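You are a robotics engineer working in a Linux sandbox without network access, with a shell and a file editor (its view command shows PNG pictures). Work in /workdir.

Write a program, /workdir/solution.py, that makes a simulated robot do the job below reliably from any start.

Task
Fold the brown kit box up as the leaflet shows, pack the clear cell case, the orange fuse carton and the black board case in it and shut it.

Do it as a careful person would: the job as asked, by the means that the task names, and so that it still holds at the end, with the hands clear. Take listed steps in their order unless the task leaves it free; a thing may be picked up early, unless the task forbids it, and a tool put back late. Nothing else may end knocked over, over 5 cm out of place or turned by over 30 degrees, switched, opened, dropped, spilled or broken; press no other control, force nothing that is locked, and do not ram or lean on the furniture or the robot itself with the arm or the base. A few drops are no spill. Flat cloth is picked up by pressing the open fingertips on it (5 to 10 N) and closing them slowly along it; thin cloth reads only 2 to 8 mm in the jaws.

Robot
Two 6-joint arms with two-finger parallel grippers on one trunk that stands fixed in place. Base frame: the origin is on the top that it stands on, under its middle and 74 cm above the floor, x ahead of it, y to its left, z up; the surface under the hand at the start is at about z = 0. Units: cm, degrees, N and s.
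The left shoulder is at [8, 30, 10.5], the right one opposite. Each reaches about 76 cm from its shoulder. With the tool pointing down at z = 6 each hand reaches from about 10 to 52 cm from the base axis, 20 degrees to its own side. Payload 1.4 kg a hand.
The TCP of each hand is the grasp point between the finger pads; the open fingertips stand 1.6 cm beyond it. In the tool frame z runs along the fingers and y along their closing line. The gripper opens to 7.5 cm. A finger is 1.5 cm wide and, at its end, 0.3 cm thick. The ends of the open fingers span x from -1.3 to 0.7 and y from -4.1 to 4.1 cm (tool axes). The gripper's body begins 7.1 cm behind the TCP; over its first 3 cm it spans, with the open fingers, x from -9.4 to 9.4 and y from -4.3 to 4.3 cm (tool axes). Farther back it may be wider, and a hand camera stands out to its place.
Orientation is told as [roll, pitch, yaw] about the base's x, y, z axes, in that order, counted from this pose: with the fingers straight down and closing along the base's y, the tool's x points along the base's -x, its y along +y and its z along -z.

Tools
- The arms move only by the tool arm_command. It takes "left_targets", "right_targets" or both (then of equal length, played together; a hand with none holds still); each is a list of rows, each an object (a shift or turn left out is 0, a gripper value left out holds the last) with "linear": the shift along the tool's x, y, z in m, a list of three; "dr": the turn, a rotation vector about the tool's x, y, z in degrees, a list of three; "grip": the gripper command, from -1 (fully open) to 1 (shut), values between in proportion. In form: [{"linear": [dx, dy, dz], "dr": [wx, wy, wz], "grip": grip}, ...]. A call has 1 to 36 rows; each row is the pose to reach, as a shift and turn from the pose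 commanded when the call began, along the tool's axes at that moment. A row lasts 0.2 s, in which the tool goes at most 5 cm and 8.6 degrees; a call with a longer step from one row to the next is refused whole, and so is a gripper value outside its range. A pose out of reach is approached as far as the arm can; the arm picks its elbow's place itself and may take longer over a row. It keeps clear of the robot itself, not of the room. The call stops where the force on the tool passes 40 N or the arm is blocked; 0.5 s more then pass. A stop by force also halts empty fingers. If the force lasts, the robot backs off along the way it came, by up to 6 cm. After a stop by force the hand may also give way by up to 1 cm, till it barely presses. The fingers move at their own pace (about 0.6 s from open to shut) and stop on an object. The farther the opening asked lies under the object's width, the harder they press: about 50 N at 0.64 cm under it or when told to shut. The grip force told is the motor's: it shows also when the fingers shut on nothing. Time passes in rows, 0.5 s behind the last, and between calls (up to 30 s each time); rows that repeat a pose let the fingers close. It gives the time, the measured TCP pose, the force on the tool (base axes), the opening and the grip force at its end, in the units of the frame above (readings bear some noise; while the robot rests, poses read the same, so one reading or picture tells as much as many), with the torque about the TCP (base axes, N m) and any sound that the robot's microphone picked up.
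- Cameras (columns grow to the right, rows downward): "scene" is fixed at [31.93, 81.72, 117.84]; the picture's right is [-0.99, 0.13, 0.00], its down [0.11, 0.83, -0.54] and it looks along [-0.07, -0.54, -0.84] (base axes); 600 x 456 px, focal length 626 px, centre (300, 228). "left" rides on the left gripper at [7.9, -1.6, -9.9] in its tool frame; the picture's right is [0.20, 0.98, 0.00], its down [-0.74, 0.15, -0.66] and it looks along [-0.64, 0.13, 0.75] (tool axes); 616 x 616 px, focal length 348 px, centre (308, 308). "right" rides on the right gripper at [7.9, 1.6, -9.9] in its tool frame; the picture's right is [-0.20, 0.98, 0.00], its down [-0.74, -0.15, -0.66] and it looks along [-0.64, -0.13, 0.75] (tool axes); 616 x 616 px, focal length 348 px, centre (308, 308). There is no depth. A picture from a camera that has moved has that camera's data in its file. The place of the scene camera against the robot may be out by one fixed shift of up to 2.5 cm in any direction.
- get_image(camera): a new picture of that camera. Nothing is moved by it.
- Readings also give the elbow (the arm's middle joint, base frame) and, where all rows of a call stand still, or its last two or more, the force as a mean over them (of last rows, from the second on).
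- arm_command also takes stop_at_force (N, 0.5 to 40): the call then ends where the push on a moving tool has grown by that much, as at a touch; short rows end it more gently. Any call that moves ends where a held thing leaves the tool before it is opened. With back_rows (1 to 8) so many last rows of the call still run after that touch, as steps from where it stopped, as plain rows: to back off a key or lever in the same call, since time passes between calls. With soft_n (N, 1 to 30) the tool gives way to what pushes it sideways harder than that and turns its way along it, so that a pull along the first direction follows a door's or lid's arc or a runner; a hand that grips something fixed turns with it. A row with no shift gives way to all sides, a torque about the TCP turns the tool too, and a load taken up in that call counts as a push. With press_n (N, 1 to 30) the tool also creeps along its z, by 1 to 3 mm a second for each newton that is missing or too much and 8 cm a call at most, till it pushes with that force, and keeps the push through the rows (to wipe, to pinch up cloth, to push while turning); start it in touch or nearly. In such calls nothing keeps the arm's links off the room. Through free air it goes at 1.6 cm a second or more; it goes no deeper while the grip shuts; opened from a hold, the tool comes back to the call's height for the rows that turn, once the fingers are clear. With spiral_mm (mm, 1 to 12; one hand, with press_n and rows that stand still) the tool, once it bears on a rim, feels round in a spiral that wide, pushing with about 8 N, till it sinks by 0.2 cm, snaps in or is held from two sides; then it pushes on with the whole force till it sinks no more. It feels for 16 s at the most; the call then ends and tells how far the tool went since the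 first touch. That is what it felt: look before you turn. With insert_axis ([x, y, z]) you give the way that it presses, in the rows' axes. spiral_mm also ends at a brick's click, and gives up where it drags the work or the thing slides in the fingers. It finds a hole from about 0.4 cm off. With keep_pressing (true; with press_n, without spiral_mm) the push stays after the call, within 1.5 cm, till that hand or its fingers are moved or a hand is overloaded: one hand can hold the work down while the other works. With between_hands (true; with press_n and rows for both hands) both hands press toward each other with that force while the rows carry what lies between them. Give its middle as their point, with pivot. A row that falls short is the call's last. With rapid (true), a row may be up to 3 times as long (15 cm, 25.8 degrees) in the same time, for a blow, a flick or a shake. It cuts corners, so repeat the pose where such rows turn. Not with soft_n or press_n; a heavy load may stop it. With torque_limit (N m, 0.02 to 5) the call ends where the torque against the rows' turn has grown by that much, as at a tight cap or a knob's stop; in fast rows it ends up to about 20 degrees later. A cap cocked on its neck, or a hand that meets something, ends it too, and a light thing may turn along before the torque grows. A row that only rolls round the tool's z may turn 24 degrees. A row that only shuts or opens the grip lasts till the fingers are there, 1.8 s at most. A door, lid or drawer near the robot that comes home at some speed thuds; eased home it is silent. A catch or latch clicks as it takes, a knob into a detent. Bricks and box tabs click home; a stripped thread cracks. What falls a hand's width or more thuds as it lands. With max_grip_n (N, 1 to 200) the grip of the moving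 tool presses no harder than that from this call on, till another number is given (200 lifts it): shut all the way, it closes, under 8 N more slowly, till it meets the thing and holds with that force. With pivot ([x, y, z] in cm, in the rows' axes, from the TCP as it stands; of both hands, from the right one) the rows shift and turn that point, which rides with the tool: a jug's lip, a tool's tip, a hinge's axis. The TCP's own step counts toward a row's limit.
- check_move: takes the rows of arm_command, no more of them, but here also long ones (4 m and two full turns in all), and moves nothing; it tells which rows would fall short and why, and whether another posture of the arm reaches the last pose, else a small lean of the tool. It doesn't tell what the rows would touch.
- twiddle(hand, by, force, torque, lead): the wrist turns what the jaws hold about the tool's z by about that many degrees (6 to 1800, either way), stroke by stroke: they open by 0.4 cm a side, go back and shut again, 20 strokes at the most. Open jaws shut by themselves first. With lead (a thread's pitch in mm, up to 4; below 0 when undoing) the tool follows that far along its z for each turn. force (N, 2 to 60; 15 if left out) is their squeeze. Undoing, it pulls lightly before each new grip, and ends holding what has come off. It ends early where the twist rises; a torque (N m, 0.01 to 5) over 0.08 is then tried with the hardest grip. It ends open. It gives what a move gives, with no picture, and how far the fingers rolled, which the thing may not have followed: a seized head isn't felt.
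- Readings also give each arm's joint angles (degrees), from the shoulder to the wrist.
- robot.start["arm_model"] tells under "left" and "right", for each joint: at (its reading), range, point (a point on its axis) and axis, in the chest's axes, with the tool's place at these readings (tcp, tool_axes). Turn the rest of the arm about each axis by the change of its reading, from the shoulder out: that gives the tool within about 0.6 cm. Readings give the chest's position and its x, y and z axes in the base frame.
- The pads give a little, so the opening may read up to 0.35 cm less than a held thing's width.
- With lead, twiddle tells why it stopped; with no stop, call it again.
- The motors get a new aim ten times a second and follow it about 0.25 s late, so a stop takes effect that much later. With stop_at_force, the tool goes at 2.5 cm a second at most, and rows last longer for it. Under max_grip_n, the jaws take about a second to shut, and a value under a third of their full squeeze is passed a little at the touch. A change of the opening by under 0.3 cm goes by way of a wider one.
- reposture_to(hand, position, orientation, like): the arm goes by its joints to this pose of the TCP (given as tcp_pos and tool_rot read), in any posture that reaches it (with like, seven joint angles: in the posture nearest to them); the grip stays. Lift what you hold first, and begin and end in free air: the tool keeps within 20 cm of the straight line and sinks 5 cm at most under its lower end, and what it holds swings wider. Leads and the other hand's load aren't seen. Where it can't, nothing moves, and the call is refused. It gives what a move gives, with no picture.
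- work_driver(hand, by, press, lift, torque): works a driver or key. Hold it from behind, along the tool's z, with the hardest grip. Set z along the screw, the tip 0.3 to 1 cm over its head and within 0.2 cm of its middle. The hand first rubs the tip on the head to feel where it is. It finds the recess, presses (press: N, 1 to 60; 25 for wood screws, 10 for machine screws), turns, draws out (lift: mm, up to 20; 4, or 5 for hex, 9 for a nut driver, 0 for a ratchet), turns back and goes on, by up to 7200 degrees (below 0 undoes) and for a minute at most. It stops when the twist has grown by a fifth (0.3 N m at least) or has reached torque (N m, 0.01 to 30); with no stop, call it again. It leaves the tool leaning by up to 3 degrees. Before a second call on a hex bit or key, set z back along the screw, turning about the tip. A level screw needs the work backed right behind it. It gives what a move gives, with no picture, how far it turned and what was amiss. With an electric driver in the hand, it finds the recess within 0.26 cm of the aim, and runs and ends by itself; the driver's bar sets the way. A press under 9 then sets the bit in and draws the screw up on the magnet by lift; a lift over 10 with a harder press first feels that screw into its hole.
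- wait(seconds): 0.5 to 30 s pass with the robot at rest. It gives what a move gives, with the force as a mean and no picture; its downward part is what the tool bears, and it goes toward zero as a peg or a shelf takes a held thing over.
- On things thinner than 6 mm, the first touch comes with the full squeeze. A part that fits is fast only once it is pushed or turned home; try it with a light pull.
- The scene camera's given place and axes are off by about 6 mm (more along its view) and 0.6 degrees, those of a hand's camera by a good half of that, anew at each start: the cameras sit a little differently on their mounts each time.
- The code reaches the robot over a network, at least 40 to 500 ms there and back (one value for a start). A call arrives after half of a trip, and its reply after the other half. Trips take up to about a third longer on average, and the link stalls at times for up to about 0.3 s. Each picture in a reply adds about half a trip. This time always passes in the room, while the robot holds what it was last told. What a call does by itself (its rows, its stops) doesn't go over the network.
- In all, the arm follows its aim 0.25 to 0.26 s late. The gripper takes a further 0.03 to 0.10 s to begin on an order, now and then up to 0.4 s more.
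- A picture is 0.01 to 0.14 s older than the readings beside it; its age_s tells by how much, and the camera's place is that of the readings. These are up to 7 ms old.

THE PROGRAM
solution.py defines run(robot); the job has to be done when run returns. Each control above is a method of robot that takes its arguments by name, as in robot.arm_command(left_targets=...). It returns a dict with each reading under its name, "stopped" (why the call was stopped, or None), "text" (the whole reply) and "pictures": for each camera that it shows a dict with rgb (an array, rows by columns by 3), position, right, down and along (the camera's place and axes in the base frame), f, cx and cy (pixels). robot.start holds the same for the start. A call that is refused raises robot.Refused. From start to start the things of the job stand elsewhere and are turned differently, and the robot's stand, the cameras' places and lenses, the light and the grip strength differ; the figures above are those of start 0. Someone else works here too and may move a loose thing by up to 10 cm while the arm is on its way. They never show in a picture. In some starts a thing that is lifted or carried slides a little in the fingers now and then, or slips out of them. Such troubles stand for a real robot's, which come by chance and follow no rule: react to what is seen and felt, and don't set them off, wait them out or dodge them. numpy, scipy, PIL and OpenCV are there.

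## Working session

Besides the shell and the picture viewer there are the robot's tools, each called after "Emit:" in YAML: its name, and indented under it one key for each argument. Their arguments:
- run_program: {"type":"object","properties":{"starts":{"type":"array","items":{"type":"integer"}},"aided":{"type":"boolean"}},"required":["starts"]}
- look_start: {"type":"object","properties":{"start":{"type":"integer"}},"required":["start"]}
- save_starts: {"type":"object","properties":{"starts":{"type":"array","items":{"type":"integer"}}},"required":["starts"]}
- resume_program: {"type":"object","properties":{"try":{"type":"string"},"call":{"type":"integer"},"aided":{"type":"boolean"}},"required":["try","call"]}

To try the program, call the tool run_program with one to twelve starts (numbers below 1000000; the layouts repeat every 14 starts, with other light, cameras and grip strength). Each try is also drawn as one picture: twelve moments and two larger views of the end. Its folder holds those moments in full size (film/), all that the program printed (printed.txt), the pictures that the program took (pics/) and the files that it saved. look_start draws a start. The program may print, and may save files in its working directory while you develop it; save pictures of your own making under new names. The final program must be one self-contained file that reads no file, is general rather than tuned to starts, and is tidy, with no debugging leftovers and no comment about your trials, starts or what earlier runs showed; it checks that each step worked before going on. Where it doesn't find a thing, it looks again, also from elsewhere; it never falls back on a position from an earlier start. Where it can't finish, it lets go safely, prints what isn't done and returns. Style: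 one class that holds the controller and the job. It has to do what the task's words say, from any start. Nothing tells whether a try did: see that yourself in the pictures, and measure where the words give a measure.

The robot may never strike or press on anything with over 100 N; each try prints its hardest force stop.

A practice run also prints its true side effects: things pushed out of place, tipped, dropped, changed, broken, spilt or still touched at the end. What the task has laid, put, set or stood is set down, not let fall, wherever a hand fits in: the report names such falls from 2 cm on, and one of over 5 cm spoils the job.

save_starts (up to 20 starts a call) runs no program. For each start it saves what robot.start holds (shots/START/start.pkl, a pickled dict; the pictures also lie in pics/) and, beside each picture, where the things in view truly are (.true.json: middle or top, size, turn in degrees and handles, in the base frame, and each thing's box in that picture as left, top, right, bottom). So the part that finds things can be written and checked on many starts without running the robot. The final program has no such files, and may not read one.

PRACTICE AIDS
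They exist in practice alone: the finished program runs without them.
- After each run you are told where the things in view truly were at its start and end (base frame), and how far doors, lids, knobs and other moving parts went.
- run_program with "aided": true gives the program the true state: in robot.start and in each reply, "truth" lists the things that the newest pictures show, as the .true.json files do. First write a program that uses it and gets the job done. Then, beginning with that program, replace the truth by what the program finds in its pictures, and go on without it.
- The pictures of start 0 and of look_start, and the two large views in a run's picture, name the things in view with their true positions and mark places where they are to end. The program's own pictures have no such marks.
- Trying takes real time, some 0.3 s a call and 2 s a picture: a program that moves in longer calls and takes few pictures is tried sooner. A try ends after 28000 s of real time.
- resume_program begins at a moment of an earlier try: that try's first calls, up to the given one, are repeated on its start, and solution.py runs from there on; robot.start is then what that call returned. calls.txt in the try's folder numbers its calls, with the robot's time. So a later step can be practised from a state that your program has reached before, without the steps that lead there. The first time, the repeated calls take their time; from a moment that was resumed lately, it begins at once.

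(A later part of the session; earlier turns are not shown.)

View /tmp/v.png

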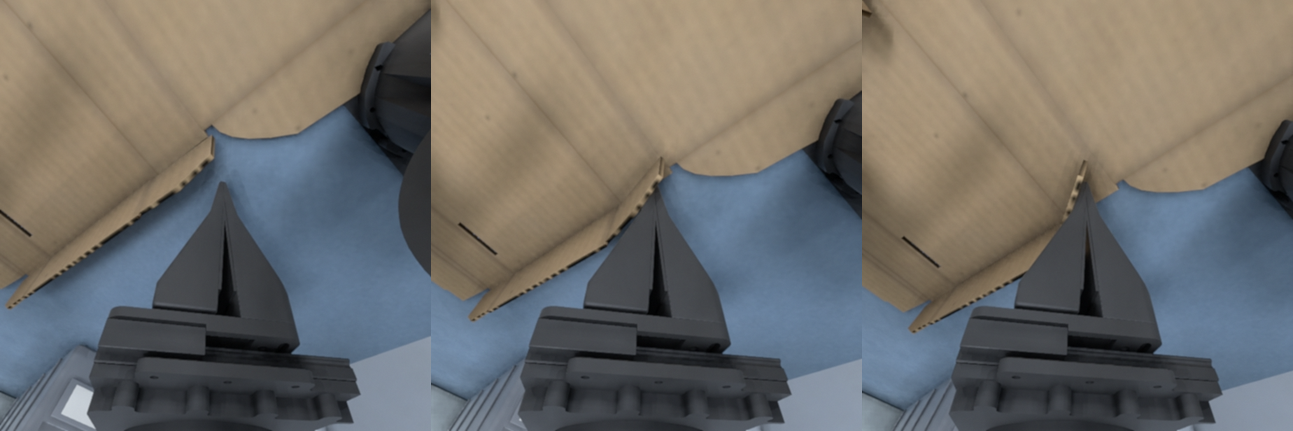

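```bash
cd /workdir; wc -l src/*.py dev/*.py exp/*.py; cat src/00_head.py src/05_box.py
```

```text
  177 src/00_head.py
  259 src/05_box.py
  242 src/10_motion.py
   95 src/20_plans.py
  136 src/40_shift.py
   31 dev/dry.py
   51 dev/flat.py
   36 dev/kin.py
    7 dev/kp.py
   18 dev/load.py
   15 dev/mont.py
   54 dev/ops.py
   66 dev/rig.py
   83 dev/rig2.py
    9 dev/scan.py
   31 dev/show.py
   17 dev/st.py
   21 dev/t1.py
   64 dev/t2.py
   28 dev/t3.py
   30 dev/t4.py
   14 dev/t5.py
  112 dev/tail.py
   22 dev/top.py
   27 exp/e1.py
   14 exp/e2.py
   22 exp/e3.py
   11 exp/e4.py
   14 exp/e5.py
   18 exp/e6.py
    8 exp/e7.py
 1732 total
"""Folds the kit box, packs the three things and shuts the lid.

Lengths are in cm, angles in degrees, forces in N. The box frame has its origin in the middle of the
box's floor, X toward the lid and Y to the left of that.
"""
from collections import namedtuple
from itertools import product

import cv2
import numpy as np
from scipy import ndimage
from scipy.optimize import least_squares
from scipy.spatial.transform import Rotation

X, Y, Z = np.eye(3)
HANDS = ('left', 'right')
SIDE = {'left': 1, 'right': -1}
OTHER = {'left': 'right', 'right': 'left'}

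# ---------------------------------------------------------------- the arms
JOINTS = [0, 1, 3, 4, 5, 6]
LIMITS = np.array([[-148, -88, 2, -88, 2, -118], [173, 118, 175, 88, 178, 118]], float)
STIFFNESS = np.array([80, 80, 80, 10, 10, 10.])          # N m per radian
FRICTION = np.array([.25, .65, .4, .55, .5, .45])         # degrees that a moving joint trails its aim
SWING = np.array([1, 1, 1, .6, .6, .4])                   # how much a degree of each joint moves the hand
DOWN = np.diag([-1., 1, -1])
TIP = np.array([0, 0, 1.6])
OPEN = 7.5
HOVER = 3.2 * Z
PARKED = np.array([0, -42, 95, 78, 90, 0.])

# Balls round the links: link number, place in the link's axes, radius.
BALLS = np.array([
    [0, 0, 0, -2, 4.5], [1, 0, 0, 0, 4.5], [1, 0, 0, 7, 3.5], [1, 0, 0, 13, 3.5], [1, 0, 0, 20, 3.8],
    [2, 0, 0, 0, 5], [2, 5, 0, 5, 4.4], [2, 11, 0, 6, 3.3], [2, 17, 0, 6, 3.3], [3, 0, 0, 0, 3.8],
    [3, 5.5, 0, -7.4, 4.6], [4, 0, 0, 0, 3.6], [5, -4.4, 0, -13, 3.6],
    [5, -1.8, 2.2, -8.4, 2.7], [5, -1.8, -2.2, -8.4, 2.7], [5, -6.8, 2.2, -8.4, 2.7], [5, -6.8, -2.2, -8.4, 2.7],
    [5, 3.8, -.9, -11.5, 1.3], [5, 8.4, -1.6, -10.4, 2.3],
    [5, -1.6, 1, -4.5, 2.3], [5, -1.6, -1, -4.5, 2.3], [5, -6, 1, -5, 2.1], [5, -6, -1, -5, 2.1],
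    [5, -1.2, .3, -1.4, 1.7], [5, -1.2, -.3, -1.4, 1.7], [5, 0, .1, .8, .8], [5, 0, -.1, .8, .8]])
FEET = np.array([(6, 30 * s + y, 2.6) for s in (1, -1) for y in (-7.3, -3.6, 3.6, 7.3)])      # balls round the arms' base plates
WRIST, CAMERA, FINGERS = 9, 17, 19                        # first ball of each group

# One point of a hand's way: fingertips' middle, tool axes, opening, force to exert, and which finger exerts it.
Way = namedtuple('Way', 'tip axes width force finger', defaults=(0., np.zeros(3), 0))


def vec(*values):
    return np.array(values, float)


def unit(v):
    return v / np.linalg.norm(v, axis=-1, keepdims=True)


def cos(degrees):
    return np.cos(np.radians(degrees))


def sin(degrees):
    return np.sin(np.radians(degrees))


def wrap(degrees):
    return (degrees + 180) % 360 - 180


def heading(degrees):
    return vec(cos(degrees), sin(degrees), 0)


def apply(R, v):
    return (R @ np.asarray(v, float)[..., None])[..., 0]


def inverse(R):
    return np.swapaxes(R, -1, -2)


def about(axis, degrees):
    """Turn about a unit axis; degrees may be an array."""
    K = np.cross(np.eye(3), axis)
    a = np.radians(np.asarray(degrees, float))[..., None, None]
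    return np.eye(3) + np.sin(a) * K + (1 - np.cos(a)) * (K @ K)


def spin(rotation_vector):
    angle = np.linalg.norm(rotation_vector)
    return about(np.asarray(rotation_vector) / angle, angle) if angle > 1e-12 else np.eye(3)


def spin_of(R):
    return Rotation.from_matrix(R).as_rotvec(degrees=True)


def tool_axes(along, closing):
    """Axes of a tool whose fingers point along one line and close as nearly as may be along another."""
    z = unit(along)
    y = unit(closing - z * (closing @ z))
    return np.array([np.cross(y, z), y, z]).T


def links(hand, q):
    """Origins and axes of the six links for joint angles q; the last is the TCP with the tool's axes."""
    side, q = SIDE[hand], np.asarray(q, float)
    R = [about(Z, -side * q[..., 0])]
    for axis, angle in ((Y, q[..., 1]), (Y, q[..., 2] - 90), (Y, q[..., 3] - 90), (X, side * (q[..., 4] - 90))):
        R.append(R[-1] @ about(axis, angle))
    R.append(R[-1] @ about(Z, side * q[..., 5]) @ DOWN)
    p = [vec(6, 30 * side, 6.4) + 0 * R[0][..., 0]]
    for k, step in ((0, (2, 0, 4.1)), (1, (0, 0, 26.4)), (2, (24.5, 0, 6)), (3, (0, 0, -7.4)), (5, (4.4, 0, 16.6))):
        p.append(p[-1] + R[k] @ vec(*step))
    return np.stack(p, -2), np.stack(R, -3)


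def joint_angles(hand, tcp, axes):
    """Joint angles for a pose of the TCP, and the cm by which it lies inside the arm's reach."""
    side = SIDE[hand]
    wrist = tcp - axes @ vec(4.4, 0, 16.6) - vec(6, 30 * side, 10.5)
    azimuth = np.degrees(np.arctan2(wrist[..., 1], wrist[..., 0]))
    M = about(Z, -azimuth) @ axes @ DOWN
    pitch = np.degrees(np.arctan2(M[..., 0, 2], M[..., 2, 2]))
    sway = -np.degrees(np.arcsin(np.clip(M[..., 1, 2], -1, 1)))
    roll = np.degrees(np.arctan2(M[..., 1, 0], M[..., 1, 1]))
    out = np.hypot(wrist[..., 0], wrist[..., 1]) - 2 + 7.4 * sin(pitch)
    up = wrist[..., 2] + 7.4 * cos(pitch)
    upper, fore = 26.4, np.hypot(24.5, 6)
    bend = np.arccos(np.clip((out ** 2 + up ** 2 - upper ** 2 - fore ** 2) / (2 * upper * fore), -1, 1))
    shoulder = np.degrees(np.arctan2(out, up) - np.arctan2(fore * np.sin(bend), upper + fore * np.cos(bend)))
    elbow = np.degrees(bend + np.arctan2(6, 24.5))
    nod = wrap(pitch + 180 - shoulder - elbow)
    q = np.stack([-side * azimuth, shoulder, elbow, nod, 90 + side * sway, side * roll], -1)
    return q, upper + fore - np.hypot(out, up)


def joint_torques(hand, p, R, point, force):
    """Torques (N m) of a force at a point of the tool about the six joints."""
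    side = SIDE[hand]
    axes = np.stack([-side * R[..., 0, :, 2], R[..., 1, :, 1], R[..., 2, :, 1], R[..., 3, :, 1],
                     side * R[..., 4, :, 0], side * R[..., 4, :, 2]], -2)
    arms = point[..., None, :] - p[..., [0, 1, 2, 3, 4, 4], :]
    return np.sum(axes * np.cross(arms, np.asarray(force, float)[..., None, :]), -1) / 100


def weight_torques(hand, q):
    p, R = links(hand, q)
    total = 0
    for link, kg in enumerate((1.2, 1., .45, .4), 1):
        middle = (p[..., link, :] + p[..., min(link + 1, 4), :]) / 2
        total = total + joint_torques(hand, p, R, middle, -9.81 * kg * Z) * (np.arange(6) <= link)
    return total + joint_torques(hand, p, R, p[..., 5, :] + R[..., 5, :, :] @ vec(-4.4, 0, -9.5), -9.81 * .7 * Z)


def balls(hand, q, width):
    """Middles of the balls that stand for an arm."""
    p, R = links(hand, q)
    link = BALLS[:, 0].astype(int)
    local = np.broadcast_to(BALLS[:, 1:4], np.shape(q)[:-1] + (len(BALLS), 3)).copy()
    local[..., CAMERA:FINGERS, 1] *= SIDE[hand]
    local[..., FINGERS:, 1] += np.sign(BALLS[FINGERS:, 2]) * np.asarray(width, float)[..., None] / 2
    return p[..., link, :] + apply(R[..., link, :, :], local)


def gaps(a, radii_a, b, radii_b):
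    """Least gap between two sets of balls."""
    squares = (a ** 2).sum(-1)[..., None] + (b ** 2).sum(-1)[..., None, :] - 2 * a @ inverse(b)
    return (np.sqrt(np.maximum(squares, 0)) - radii_a[:, None] - radii_b).min((-1, -2))


def block(middle, yaw, size, slope=0.):
    """Planes of an upright block standing on the table; its -Y face may lean back by slope."""
    R = about(Z, yaw)
    normals = np.array([R @ X, -R @ X, R @ Y, R @ (-Y * cos(slope) + Z * sin(slope)), Z])
    foot = vec(middle[0], middle[1], 0)
    points = foot + np.array([R @ X * size[0], -R @ X * size[0], R @ Y * size[1], -R @ Y * size[1], 2 * Z * size[2]]) / 2
    return normals, np.sum(normals * points, 1)


# ---------------------------------------------------------------- the box
CARD = .3
Panel = namedtuple('Panel', 'parent hinge outward outline')


def both_halves(half):
    return half + [(x, -y) for x, y in half[::-1]]


def cut_panels():
    """The blank as it lies flat: each panel with its parent, a point of its crease, the way it runs on, its outline."""
    panels = {'floor': (None, (0, 0), X, both_halves([(6.4, 9.15), (-6.4, 9.15)])),
              'front': ('floor', (-6.4, 0), -X, both_halves([(-6.4, 9.15), (-10.33, 9.15)])),
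              'rim': ('front', (-10.33, 0), -X, both_halves([(-10.33, 8.87), (-11.02, 8.86)])),
              'inner': ('rim', (-11.02, 0), -X, both_halves([(-11.02, 8.86), (-14.57, 8.59), (-14.58, 6.9), (-14.87, 6.7),
                                                             (-14.87, 3.5), (-14.58, 3.3)])),
              'back': ('floor', (6.4, 0), X, both_halves([(10.3, 8.95), (6.4, 8.95)])),
              'lid': ('back', (10.3, 0), X, both_halves([(22.13, 8.7), (10.3, 8.7)])),
              'flap': ('lid', (22.13, 0), X, both_halves([(25.15, 7.04), (22.13, 8.17)]))}
    for name, s in SIDE.items():
        def flip(points):
            return [(x, y * s) for x, y in points[::s]]
        side = name + ' side'
        panels[side] = ('floor', (0, 9.15 * s), Y * s, flip([(6.05, 9.15), (6.05, 13.03), (-6.05, 13.03), (-6.05, 9.15)]))
        panels[name + ' front ear'] = (side, (-6.05, 11 * s), -X, flip(
            [(-6.05, 9.45), (-6.05, 12.83), (-8.96, 12.83), (-11, 11.82), (-11, 9.45)]))
        panels[name + ' back ear'] = (side, (6.05, 11 * s), X, flip(
            [(10.8, 9.45), (10.8, 11.81), (8.76, 12.82), (6.05, 12.82), (6.05, 9.45)]))
        panels[name + ' wing'] = ('lid', (17.3, 8.7 * s), Y * s, flip(
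            [(21.44, 8.7), (20.27, 11.76), (14.37, 11.76), (12.78, 10.96), (11.44, 9.92), (10.84, 8.7)]))
    return {name: Panel(parent, vec(*hinge, CARD / 2), outward, np.array([(x, y, CARD / 2) for x, y in outline]))
            for name, (parent, hinge, outward, outline) in panels.items()}


PANELS = cut_panels()


def frame_of(pose):
    """Axes and origin of something that lies on the table at (x, y, yaw)."""
    return about(Z, pose[2]), vec(pose[0], pose[1], 0)


def panel_frames(pose, folds):
    """For each panel, the turn and shift that take it from the flat blank to its place."""
    frames = {'floor': frame_of(pose)}
    for name, panel in PANELS.items():
        if panel.parent:
            R, t = frames[panel.parent]
            fold = about(np.cross(panel.outward, Z), folds.get(name, 0.))
            frames[name] = R @ fold, t + R @ (panel.hinge - fold @ panel.hinge)
    return frames


def spread(outline, step):
    """Points along a flat outline and over its inside."""
    points = [a + (b - a) * k for a, b in zip(outline, np.roll(outline, -1, 0))
              for k in np.arange(0, 1, 1 / np.ceil(np.linalg.norm(b - a) / step))]
    low, high = outline.min(0), outline.max(0)
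    contour = outline[:, :2].astype(np.float32)
    points += [vec(x, y, low[2]) for x in np.arange(low[0] + step, high[0], step)
               for y in np.arange(low[1] + step, high[1], step) if cv2.pointPolygonTest(contour, (x, y), True) > step / 3]
    return np.array(points)


PANEL_POINTS = {name: spread(panel.outline, 1.8) for name, panel in PANELS.items()}


def box_points(pose, folds, without=()):
    return np.vstack([PANEL_POINTS[name] @ R.T + t for name, (R, t) in panel_frames(pose, folds).items()
                      if name not in without])


def placed(ways, pose):
    """Ways given in the box frame, in the robot's frame."""
    R, t = frame_of(pose)
    return [w._replace(tip=R @ w.tip + t, axes=R @ w.axes, force=R @ w.force) for w in ways]


def stacked(ways):
    """The fields of a list of ways as arrays."""
    return Way(*(np.array(field, float) for field in zip(*ways)))


def between(start, ways, step, turn=6., newtons=3.):
    """The ways with as many points between them as keep each row within a step, a turn and a change of force."""
    rows = []
    for end in ways:
        rotation = spin_of(inverse(start.axes) @ end.axes)
        count = max(np.linalg.norm(end.tip - start.tip) / step, np.linalg.norm(rotation) / turn,
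                    np.linalg.norm(end.force - start.force) / newtons, abs(end.width - start.width) / 1.5)
        count = max(1, int(np.ceil(count - 1e-6)))
        for k in np.arange(1, count + 1) / count:
            rows.append(Way(start.tip + (end.tip - start.tip) * k, start.axes @ spin(rotation * k),
                            start.width + (end.width - start.width) * k,
                            start.force + (end.force - start.force) * k, end.finger))
        start = end
    return rows


def pad(point, push, finger, tilt=4., width=OPEN, force=np.zeros(3), lean=0.):
    """The pose that has the end of one finger's inner face at a point, facing the way of the push."""
    across = push * cos(tilt) + Z * sin(tilt)
    axes = about(across, lean) @ tool_axes(push * sin(tilt) - Z * cos(tilt), -finger * across)
    return Way(point + across * width / 2, axes, width, force, finger)


def leaning(azimuth, lean, roll):
    """Axes of a tool whose wrist stands off toward an azimuth, rolled about its fingers."""
    return about(Z, azimuth) @ about(Y, lean) @ about(Z, roll) @ DOWN


def arc(hinge, push, angle, radius):
    """A point of a panel that has been raised by an angle from lying flat against the push."""
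    return hinge + (Z * sin(angle) - push * cos(angle)) * radius


def normal(push, angle):
    """The way in which such a panel moves on."""
    return push * sin(angle) + Z * cos(angle)


def prise_ways(hinge, push, length, squeeze, finger, angle=25):
    """Raises a flat panel a little, by the friction of a finger that is pushed hard against its edge."""
    def at(angle, radius, height, force=0 * Z):
        return pad(arc(hinge, push, angle, radius) + Z * height, push, finger, 7, 4.5, force)

    lift = [at(a, length, -.12, -squeeze * arc(0, push, a, 1) + (1.2 + min(4.5, .3 * a)) * normal(push, a))
            for a in np.linspace(5, angle, 5)]
    return {'down': [at(0, length + 1.4, 3), at(0, length + 1.1, .5), at(0, length + .9, -.15, -6 * Z)],
            'bite': [at(0, length, -.15, squeeze * push - 6 * Z)],
            'lift': [at(0, length, -.15, squeeze * push)] + lift,
            'let go': [at(angle, length, -.1), at(angle, length + 1.4, -.1)]}


def crease_ways(hinge, push, length, angle, finger, rest):
    """Sweeps a panel that stands a little off the table over to an angle, and follows it back to its rest."""
    def at(a, force=0 * Z, clear=0.):
        point = arc(hinge, push, a, length - 1) - .15 * normal(push, a)
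        if a < 88:
            point = arc(hinge, push, a, length) - Z - .15 * push
        return pad(point - clear * push, push, finger, 10, 4.5, force)

    sweep = [at(45, 9 * push + Z)] + [at(a, 4.5 * normal(push, a) + 1.5 * push) for a in (*np.arange(60, angle - 5, 15), angle)]
    back = [at(a, clear=.4) for a in (*np.arange(angle - 20, rest, -20), rest - 15)]
    return {'sweep': sweep, 'back': back + [back[-1]._replace(tip=back[-1].tip + 5 * Z)]}


def finger_end(depth):
    """Corners of the shut fingers' last cm, from the tip, in the tool's axes."""
    return np.array([(x, s * (.25 + .17 * d), -d) for d in (0, depth) for x in (.7, -.4 - .9 * d) for s in (1, -1)])


def ear_ways(side, end, angle, axes):
    """Leads an ear round its upright crease with the shut fingertips, or None where they would not meet it low down."""
    def outside(a):
        return side * Y * cos(a) + end * X * sin(a)

    def reach(a, depth):
        return (-finger_end(depth) @ axes.T @ outside(a)).max()

    def at(a, clear=0., newtons=0., above=0.):
        height = np.interp(a, (55, 100), (.9, 2.1))
        tip = vec(6.05 * end, 9.45 * side, height + above) + 3.4 * outside(a + 90)
        return Way(tip + (.15 + clear + reach(a, 3.3 - height)) * outside(a), axes, 0., -newtons * outside(a))

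    if max(reach(a, 2.4) - reach(a, 0) for a in (15, 40)) > .1:
        return None
    back = [at(a, .3) for a in (angle - 25, angle - 50, 70)]
    return {'down': [at(0, 1.6, above=4), at(0, 1.6)],
            'sweep': [at(a, newtons=1.2) for a in (*np.arange(15, angle - 5, 20), angle)],
            'back': back + [at(70, .3, above=3)]}


def side_grip(side, x, closing, lean):
    """The jaws round a standing side."""
    return Way(vec(x, 9.4 * side, 1.3), about(Y, lean) @ tool_axes(-Z, closing * Y), 3.5)


def tipped(end, angle):
    """Turn and shift that tip the box over the crease of its front (-1) or back (1) wall."""
    R, hinge = about(Y, end * angle), vec(6.4 * end, 0, .15)
    return R, hinge - R @ hinge


def chain_ways(hinge, push, reach, finger, angle):
    """Stands up a row of panels whose end is a little off the table."""
    def at(a, overlap, newtons):
        tip = arc(hinge, push, a, reach) - overlap * Z if a < 70 else arc(hinge, push, a, reach - overlap)
        return pad(tip, push, finger, 20, 4.5, newtons * (push + .25 * Z * (a < 25)))

    start = [pad(arc(hinge, push, 0, reach + r) + h * Z, push, finger, 20, 4.5, -n * Z) for r, h, n in ((1.6, 3, 0), (1.3, -.1, 4))]
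    force = 30 / reach
    return {'under': start + [at(0, .1, 1.8 * force)._replace(force=1.8 * force * push - 3 * Z)],
            'raise': [at(8, .4, 1.8 * force), at(18, .8, 1.6 * force), at(32, 1.4, 1.3 * force), at(50, 2, force),
                      at(70, 2.2, force), at(angle, 2.2, force)]}


def roll_ways(y, finger):
    """Rolls the end of the raised front wall over the ears and pinches the two walls together."""
    def at(x, z, width, push=0., tilt=0.):
        return pad(vec(x, y, z), X, finger, tilt, width, push * X)

    return {'behind': [at(-11, 4.5, 4.5, 0, 20), at(-13, 9, 4.5, 0, 10), at(-18.5, 9, 3.6, 0, 10), at(-18.5, 2, 3.6, 0, 15)],
            'roll': [at(-15, 2.8, 3.6, 2, 15), at(-12, 4.6, 3.6, 3, 8), at(-10, 5.1, 3.6, 5), at(-7.6, 5.1, 3.6, 5)],
            'tuck': [at(-7.4, 3.5, 3.6, 1)._replace(force=-6 * Z), at(-7.4, 1.3, 3.2)._replace(force=-3 * Z)],
            'pinch': [at(-6.05, 1.3, 0)],
            'off': [at(-7.5, 1.3, 3), at(-7.5, 7, 3)]}


def shut_ways(y, finger):
    """Swings the lid over and presses it down."""
    def at(angle, radius, tilt, newtons):
        tip = arc(vec(6.4, y, 4.1), -X, angle, radius) - .3 * normal(-X, angle)
        return pad(tip, -X, finger, tilt, 0., newtons * normal(-X, angle))

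    behind = pad(arc(vec(6.4, y, .15), -X, 38, 12), -X, finger, 60, 0.)
    return {'swing': [behind, at(55, 8.5, 55, 1), at(80, 8, 50, 2), at(110, 8, 45, 2), at(135, 8, 35, 2), at(160, 8, 30, 3)],
            'press': [at(180, 8, 25, 12)]}


def holds(points, newtons, pull=0 * Z):
    """Ways in which the shut fingertips can press on some points of the card."""
    return [Way(vec(*point, CARD), leaning(azimuth, lean, roll), 0., pull - newtons * Z)
            for point in points for lean in (12, 25, 38) for azimuth in range(0, 360, 30) for roll in range(0, 360, 45)]


class Trouble(Exception):
    """A step cannot be done."""


# ---------------------------------------------------------------- the things to pack
Item = namedtuple('Item', 'size slot')                    # length, width, height; its Y in the box
ITEMS = {'clear cell case': Item(vec(7.4, 4.4, 2.3), 5.),
         'orange fuse carton': Item(vec(7.2, 3.2, 2.8), 0.),
         'black board case': Item(vec(7.7, 4.5, 2.2), -5.)}


def item_points(name, pose):
    """Points on the top of a thing that lies at (x, y, yaw)."""
    R, t = frame_of(pose)
    return np.array([(x, y, 1) for x in (-.5, -.17, .17, .5) for y in (-.5, 0, .5)]) * ITEMS[name].size @ R.T + t


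def glide(corners, pivot, step=1.5, turn=5.):
    """Poses (x, y, yaw) along straight legs, turning about a point that lies on the thing's X axis."""
    corners = np.array([(*(vec(x, y, 0) + pivot * heading(yaw))[:2], yaw) for x, y, yaw in corners])
    poses = np.vstack([corners[:1]] + [
        np.linspace(a, b, 2 + int(max(np.linalg.norm((b - a)[:2]) / step, abs(b - a)[2] / turn)))[1:]
        for a, b in zip(corners, corners[1:])])
    return poses - pivot * np.c_[cos(poses[:, 2]), sin(poses[:, 2]), 0 * poses[:, 2]]


def riding(way, poses):
    """A way that is fixed to a thing, at each of the thing's poses."""
    R, count = about(Z, poses[:, 2]), len(poses)
    return Way(R @ way.tip + poses * vec(1, 1, 0), R @ way.axes, np.full(count, way.width),
               np.tile(way.force, (count, 1)), np.zeros(count))
```

```bash
cd /workdir; cat src/10_motion.py src/20_plans.py
```

```text
class BoxPacker:
    """Moves the two arms, looks through the cameras and does the job."""

    def __init__(self, robot):
        self.robot = robot
        self.readings = robot.start
        self.errors = {hand: np.zeros(24) for hand in HANDS}
        self.sent = {hand: self.read_angles(hand) for hand in HANDS}
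        self.wanted = dict(self.sent)
        self.trailing = {hand: np.zeros(6) for hand in HANDS}
        self.aim = {hand: self.here(hand) for hand in HANDS}
        self.random = np.random.default_rng(0)
        self.blocks = []
        self.pose = None
        self.folds = {}
        self.items = {}

    # ------------------------------------------------------------ where the hands are
    def read_angles(self, hand):
        """The joint angles, taken from the finer readings of the TCP."""
        axes = Rotation.from_euler('xyz', self.readings[hand + '_tool_rot'], degrees=True).as_matrix() @ DOWN
        return joint_angles(hand, vec(*self.readings[hand + '_tcp_pos']), axes)[0]

    def tool(self, hand, q, errors=None):
        """True place of the TCP and true tool axes at joint readings q."""
        e = self.errors[hand] if errors is None else errors
        p, R = links(hand, q + e[:6] + e[6:12] * weight_torques(hand, q))
        stand, foot = spin(e[12:15]), vec(6, 30 * SIDE[hand], 6.4)
        return (p[..., 5, :] - foot) @ stand.T + foot + e[15:18], stand @ R[..., 5, :, :] @ spin(e[18:21])

    def angles(self, hand, tip, axes):
        """Joint readings at which the fingertips truly have this pose, and how far that is within reach."""
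        e = self.errors[hand]
        stand, foot = spin(e[12:15]), vec(6, 30 * SIDE[hand], 6.4)
        q, reach = joint_angles(hand, (tip - axes @ TIP - foot - e[15:18]) @ stand + foot,
                                stand.T @ axes @ spin(-e[18:21]))
        return q - e[:6] - e[6:12] * weight_torques(hand, q - e[:6]), reach

    def way_at(self, hand, q, width):
        tcp, axes = self.tool(hand, q)
        return Way(tcp + axes @ TIP, axes, width)

    def here(self, hand):
        return self.way_at(hand, self.read_angles(hand), min(self.readings[hand + '_gripper_width'], OPEN))

    def strain(self, hand, q, rows):
        """Degrees by which the soft joints must be led past q to exert the rows' forces."""
        p, R = links(hand, q)
        contact = TIP + (rows.finger * rows.width / 2)[..., None] * Y
        point = p[..., 5, :] + apply(R[..., 5, :, :], contact)
        return np.degrees(joint_torques(hand, p, R, point, rows.force) / STIFFNESS)

    # ------------------------------------------------------------ room to move
    def room(self, hand, q, width, points=None):
        """Least gap of an arm to the table, the trunk, its own base, the fixed things and some points."""
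        middle, radius = balls(hand, q, width), BALLS[:, 4]
        body, own = self.body_room(hand, middle), slice(WRIST, -4)
        gap = np.minimum(body, (middle[..., own, 2] - radius[own]).min(-1))
        for normals, offsets in self.blocks:
            gap = np.minimum(gap, ((middle[..., 4:, :] @ normals.T - offsets).max(-1) - radius[4:]).min(-1))
        if points is not None and len(points):
            gap = np.minimum(gap, gaps(middle[..., WRIST:, :], radius[WRIST:], points, np.zeros(len(points))))
        return gap

    @staticmethod
    def body_room(hand, middle):
        radius, height = BALLS[:, 4], middle[..., 2]
        trunk = np.hypot(middle[..., 0] - .3 + .28 * np.maximum(height - 11, 0), middle[..., 1]) - radius
        base = np.minimum(gaps(middle[..., WRIST + 1:, :], radius[WRIST + 1:], middle[..., :5, :], radius[:5]),
                          gaps(middle[..., WRIST + 1:, :], radius[WRIST + 1:], FEET, np.full(len(FEET), 4.3)))
        return np.minimum((trunk - np.interp(height, (4.5, 12.5), (6, 2.5))).min(-1), base - .5)

    def rate(self, hand, rows, points=None):
        """How much room (cm) the rows leave, and the arm's balls at them, both as it stands and as it is led."""
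        q, reach = self.angles(hand, rows.tip, rows.axes)
        led = q + self.strain(hand, q, rows)
        true = q + self.errors[hand][:6]
        margin = np.minimum(np.minimum(led, q) - LIMITS[0], LIMITS[1] - np.maximum(led, q)).min(-1) / 3
        stiff = (np.minimum(q[..., 2], led[..., 2]) - 25) / 3
        led_balls = balls(hand, led, rows.width)
        room = np.min([margin, stiff, reach * 5, self.room(hand, true, rows.width, points),
                       self.body_room(hand, led_balls)], 0)
        return room, np.stack([balls(hand, true, rows.width), led_balls])

    def other_arm(self, hand):
        other = OTHER[hand]
        width = self.aim[other].width
        return np.vstack([balls(other, self.wanted[other], width), balls(other, self.sent[other], width)])

    # ------------------------------------------------------------ moving
    def send(self, paths, **options):
        """Plays lists of (joint angles, opening) for one or both hands; tells whether all rows ran."""
        poses = {}
        for hand, (q, width) in paths.items():
            q, width = np.vstack([self.sent[hand], np.clip(q, LIMITS[0] + .7, LIMITS[1] - .7)]), np.r_[width[0], width]
            p, R = links(hand, q)
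            steps = np.linalg.norm(np.diff(p[:, 5], axis=0), axis=1) / 4.2
            turns = np.linalg.norm(spin_of(inverse(R[:-1, 5]) @ R[1:, 5]), axis=1) / 7.5
            counts = np.ceil(np.maximum(np.maximum(steps, turns), .1)).astype(int)
            at = np.concatenate([k + np.arange(1, n + 1) / n for k, n in enumerate(counts)])
            poses[hand] = np.array([np.interp(at, np.arange(len(q)), column) for column in (*q.T, width)]).T
        length = max(map(len, poses.values()))
        for first in range(0, length, 36):
            targets, last = {}, {}
            for hand, rows in poses.items():
                rows = rows[np.minimum(np.arange(first, min(first + 36, length)), len(rows) - 1)]
                p0, R0 = (x[5] for x in links(hand, self.sent[hand]))
                p, R = (x[:, 5] for x in links(hand, rows[:, :6]))
                grips = np.clip(1 - 2 * rows[:, 6] / OPEN, -1, 1)
                targets[hand + '_targets'] = [{'linear': list(map(float, shift)), 'dr': list(map(float, turn)), 'grip': float(grip)}
                                              for shift, turn, grip in zip((p - p0) @ R0 / 100, spin_of(R0.T @ R), grips)]
                last[hand] = rows[-1, :6]
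            self.readings = self.robot.arm_command(**targets, **options)
            if self.readings['stopped'] or 'out of reach' in self.readings['text']:
                for hand in poses:
                    self.sent[hand] = self.wanted[hand] = self.read_angles(hand)
                    self.aim[hand] = self.here(hand)
                return False
            self.sent.update(last)
        return True

    def lead(self, hand, q):
        """The joint aims that bring the joints to q against their friction."""
        aims = []
        for row in q:
            self.trailing[hand] = np.clip(self.trailing[hand] + (row - self.wanted[hand]) / .15, -1, 1)
            self.wanted[hand] = row
            aims.append(row + self.trailing[hand] * FRICTION)
        return np.array(aims)

    def move(self, ways, step=2., **options):
        """Takes the fingertips of one or both hands along ways in the robot's frame."""
        paths = {}
        for hand, list_ in ways.items():
            rows = between(self.aim[hand], list_, step)
            self.aim[hand], rows = rows[-1], stacked(rows)
            q = self.angles(hand, rows.tip, rows.axes)[0]
            paths[hand] = self.lead(hand, q) + self.strain(hand, q, rows), rows.width
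        return self.send(paths, **options)

    def work(self, ways, step=2., **options):
        """The same for ways in the box frame."""
        return self.move({hand: placed(list_, self.pose) for hand, list_ in ways.items()}, step, **options)

    def rise(self, hand, height, width=None):
        """Eases off and takes the fingertips straight up."""
        now = self.aim[hand]._replace(force=0 * Z)
        up = now._replace(tip=vec(now.tip[0], now.tip[1], max(height, now.tip[2])))
        return self.move({hand: [now, up] + ([] if width is None else [up._replace(width=width)])})

    def pause(self, seconds):
        self.readings = self.robot.wait(seconds=seconds)

    def obstacles(self, but=None):
        """Points on the standing parts of the box and on the things to pack."""
        points = [item_points(name, pose) for name, pose in self.items.items() if name != but]
        if self.pose is not None and but != 'box':
            points.append(box_points(self.pose, self.folds))
        points = np.vstack([np.zeros((0, 3))] + points)
        return points[points[:, 2] > .8]

    def route(self, hand, goal, width):
        """Joint angles that lead to the goal through free air, or None."""
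        other, points, start = self.other_arm(hand), self.obstacles(), self.wanted[hand]

        def free_room(q):
            true = q + self.errors[hand][:6]
            middle = balls(hand, true, width)
            return np.min([self.room(hand, true, width, points), middle[:, -2:, 2].min(1) - 2,
                           gaps(middle, BALLS[:, 4], other, np.tile(BALLS[:, 4], 2)) - 1], 0)

        def line(a, b):
            return np.linspace(a, b, int(np.abs((b - a) * SWING).max() / 2.5) + 2)[1:]

        def free_part(q):
            near = np.min([ends[k] - .3 + np.abs((q - end) * SWING).max(1) / 15 for k, end in enumerate((start, goal))], 0)
            return np.argmin(np.r_[free_room(q) > np.minimum(1.5, near), False])

        def grow(tree, toward):
            nearest = min(tree, key=lambda branch: np.abs((branch[-1] - toward) * SWING).sum())
            q = line(nearest[-1], toward)
            count = free_part(q)
            count = count if count == len(q) else count - 2
            if count > 0:
                tree.append(nearest + [q[count - 1]])
            return count == len(q)

        if (goal < LIMITS[0]).any() or (goal > LIMITS[1]).any():
            return None
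        ends, trees = free_room(np.array([start, goal])), ([[start]], [[goal]])
        met = grow(trees[0], goal)
        for attempt in range(1500):
            if met:
                break
            first, second = trees[attempt % 2], trees[1 - attempt % 2]
            toward = first[self.random.integers(len(first))][-1] + self.random.normal(size=6) * 12 / SWING - vec(0, 8, 0, 0, 0, 0)
            grow(first, np.clip(toward, LIMITS[0] + vec(5, 35, 25, 5, 20, 3), LIMITS[1] - vec(5, 5, 15, 3, 20, 3)))
            met = grow(second, first[-1][-1])
        if not met:
            return None
        corners, path = trees[0][-1] + trees[1][-1][::-1], [start]
        while len(corners) > 1:
            reach = next((k for k in range(len(corners) - 1, 1, -1)
                          if free_part(line(corners[0], corners[k])) == len(line(corners[0], corners[k]))), 1)
            path.extend(line(corners[0], corners[reach]))
            corners = corners[reach:]
        return np.array(path[1:])

    def travel(self, hand, way):
        """Takes a hand to a pose in the robot's frame by any free route."""
        goal = self.angles(hand, way.tip, way.axes)[0]
        q = self.route(hand, goal, max(way.width, self.aim[hand].width))
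        if q is None:
            raise Trouble(f'the {hand} arm has no free way')
        self.aim[hand] = way._replace(force=0 * Z)
        if not self.send({hand: (self.lead(hand, q[::-2][::-1]), np.full(len(q[::2]), way.width))}):
            raise Trouble(f'the {hand} arm was stopped on its way')

    def settle(self, hand):
        """Gives the arm its place anew in so many words, for all other moves only count from the last."""
        q = self.wanted[hand] + np.where(self.wanted[hand] > LIMITS.mean(0), -2, 2)
        p, R = links(hand, q)
        angles = Rotation.from_matrix(R[5] @ DOWN).as_euler('xyz', degrees=True)
        self.readings = self.robot.reposture_to(hand=hand, position=p[5].tolist(), orientation=angles.tolist(),
                                                like=np.insert(q, 2, 0).tolist())
        self.sent[hand] = self.wanted[hand] = q
        self.aim[hand] = self.way_at(hand, q, self.aim[hand].width)

    def park(self, hand, needed=None):
        """Folds an arm up over its base, turned away from the places that are needed, unless it is clear of them."""
        def gap(q):
            return gaps(balls(hand, q, OPEN)[2:], BALLS[2:, 4], needed, np.full(len(needed), 4.))

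        q = PARKED
        if needed is not None:
            if gap(self.wanted[hand]) > 3 and self.aim[hand].tip[2] > 3:
                return
            q = max((PARKED + vec(turn, 0, 0, 0, 0, 0) for turn in (0, -30, 30, -60, -90)),
                    key=lambda q: min(gap(q), self.room(hand, q, OPEN), 3))
        self.travel(hand, self.way_at(hand, q, self.aim[hand].width))

    # ------------------------------------------------------------ choosing hands and postures
    def best_plan(self, pose, options, folds, enough=2.):
        """Of (stages, ways to hold the box) options, the one with most room: room, hand, stages, hold."""
        points = box_points(pose, folds)
        points = points[points[:, 2] > 1.5]
        rated = []
        for stages, hold in options:
            ways = [way for stage in stages.values() for way in stage]
            rows = stacked(placed(ways, pose))
            for hand in HANDS:
                room, arm = self.rate(hand, rows)
                rated.append((min(room.min(), enough + room.min() / 50) - 3 * (1 + rows.axes[0, 2, 2]), hand, stages, hold, arm))
        best, known = (-9., None, None, None), {}
        for room, hand, stages, hold, arm in sorted(rated, key=lambda r: -r[0])[:12]:
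            if room <= best[0] + .05 or room < -1:
                break
            if hold is None:
                return room, hand, stages, None
            if (id(hold), hand) not in known:
                R, t = frame_of(pose)
                rows = hold._replace(tip=hold.tip @ R.T + t, axes=R @ hold.axes, force=hold.force @ R.T)
                held, holder = self.rate(OTHER[hand], rows)
                held = np.minimum(held, self.rate(OTHER[hand], rows._replace(tip=rows.tip + HOVER, force=0 * rows.force))[0])
                usable = np.flatnonzero(held > -1)
                if len(points) and len(usable):
                    held[usable] = np.minimum(held[usable], gaps(holder[0, usable, WRIST:], BALLS[WRIST:, 4],
                                                                 points, np.full(len(points), -.4)))
                known[id(hold), hand] = held, holder
            held, holder = known[id(hold), hand]
            usable = np.flatnonzero(held > max(best[0], -1))
            if len(usable):
                radii = np.tile(BALLS[:, 4], arm.shape[1])
                apart = np.min([gaps(holder[k, usable], BALLS[:, 4], arm[k].reshape(-1, 3), radii) for k in (0, 1)], 0)
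                scores = np.minimum(np.minimum(held[usable], apart - .5), room) - 1.5 * (1 + hold.axes[usable, 2, 2])
                if scores.max() > best[0]:
                    best = scores.max(), hand, stages, Way(*(field[usable[scores.argmax()]] for field in hold))
        return best

    @staticmethod
    def options(step):
        """The ways in which a step may be done, each with the ways of holding the box meanwhile."""
        side = SIDE.get(step.split()[0])
        found = []
        if step.endswith(('side', 'wing')):
            wing = step.endswith('wing')
            length, squeeze, angle = (3.06, 18, 155) if wing else (3.88, 15, 133)
            for x in (16, 18.5) if wing else (-3, 0, 3):
                hinge, push = vec(x, PANELS[step].hinge[1], .15), -side * Y
                hold = stacked(holds([(x + d, -5.5 * side) for d in (-2, 2)] + [(x, -3 * side), (x, -7 * side)], 27, -5 * push))
                found += [({**prise_ways(hinge, push, length, squeeze, f), **crease_ways(hinge, push, length, angle, f, 80)}, hold)
                          for f in (1, -1)]
        elif step.endswith('ear'):
            end = -1 if 'front' in step else 1
            hold = stacked(holds([(-end * 2, -side * 4), (-end * 2, side * 3), (-9, 0), (13, 4), (13, -4), (19, 0)], 12))
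            sweeps = [ear_ways(side, end, 150, leaning(azimuth, lean, roll - azimuth)) for lean in (4, 12, 20)
                      for azimuth in range(0, 360, 45) for roll in range(0, 360, 20)]
            found = [(stages, hold) for stages in sweeps if stages]
        elif step == 'front':
            hold = stacked(holds([(2, -3), (2, 3), (3.5, 0)], 20, -2 * X))
            found = [({**chain_ways(vec(-6.4, 1.2 * f, .15), X, 8.1, f, 95), **roll_ways(1.2 * f, f)}, hold) for f in (1, -1)]
        elif step == 'back':
            hold = stacked(holds([(-1.5, -3), (-1.5, 3), (2, 0)], 14, 2 * X))
            found = [(chain_ways(vec(6.4, y, .15), -X, 18.6, f, 95), hold) for f in (1, -1) for y in (-3, 0, 3)]
        elif step == 'flap':
            hold = stacked(holds([(13, -4), (13, 0), (13, 4)], 27, 5 * X))
            found = [({**prise_ways(vec(22.13, y, .15), -X, 3.02, 22, f), **crease_ways(vec(22.13, y, .15), -X, 3.02, 135, f, 80)}, hold)
                     for f in (1, -1) for y in (-4, 0, 4)]
        elif step == 'shut':
            hold = stacked([Way(vec(-5.9, y, 4.25), leaning(180 + swing, lean, roll), 0., -10 * Z)
                            for y in (-4, 0, 4) for swing in (-30, -15, 0, 15, 30) for lean in (35, 45) for roll in (-90, 90)])
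            found = [(shut_ways(y, f), hold) for f in (1, -1) for y in (-4, 0, 4)]
        return found


    def tip_plan(self, pose, folds, end, angle):
        """Room, hand, ways and the places swept for tipping the box by a side, so that the table bends a crease."""
        R, t = frame_of(pose)
        card = box_points((0, 0, 0), folds)
        raised, angles = card[card[:, 0] * end < 6.4], np.linspace(0, angle, 6)
        swept = [(raised @ T.T + shift) @ R.T + t for T, shift in (tipped(end, a) for a in angles)]
        best = (-9., None, None, None)
        for side, closing, lean in product((1, -1), (1, -1), (0, 12, 24, 36)):
            grip = side_grip(side, 0, closing, -end * lean)
            grip = side_grip(side, end * (4.7 - (finger_end(2.4) @ grip.axes[0] * end).max()), closing, -end * lean)
            held = [Way(T @ grip.tip + shift, T @ grip.axes, 0., -3 * Z * (a > 0)) for a in angles for T, shift in [tipped(end, a)]]
            stages = {'down': [grip._replace(tip=grip.tip + 4.5 * Z), grip], 'tip': held}
            for hand in HANDS:
                room, arm = self.rate(hand, stacked(placed(stages['down'] + held, pose)))
                if room.min() > best[0]:
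                    room = min(room.min(), *(gaps(middle[4:FINGERS], BALLS[4:FINGERS, 4], points, np.zeros(len(points)))
                                             for middle, points in zip(arm[0, 2:], swept)))
                    score = min(room, 2) - .15 * (4.7 - end * grip.tip[0])
                    if score > best[0]:
                        best = score, hand, stages, np.vstack(swept + list(arm[0]))
        return best
```

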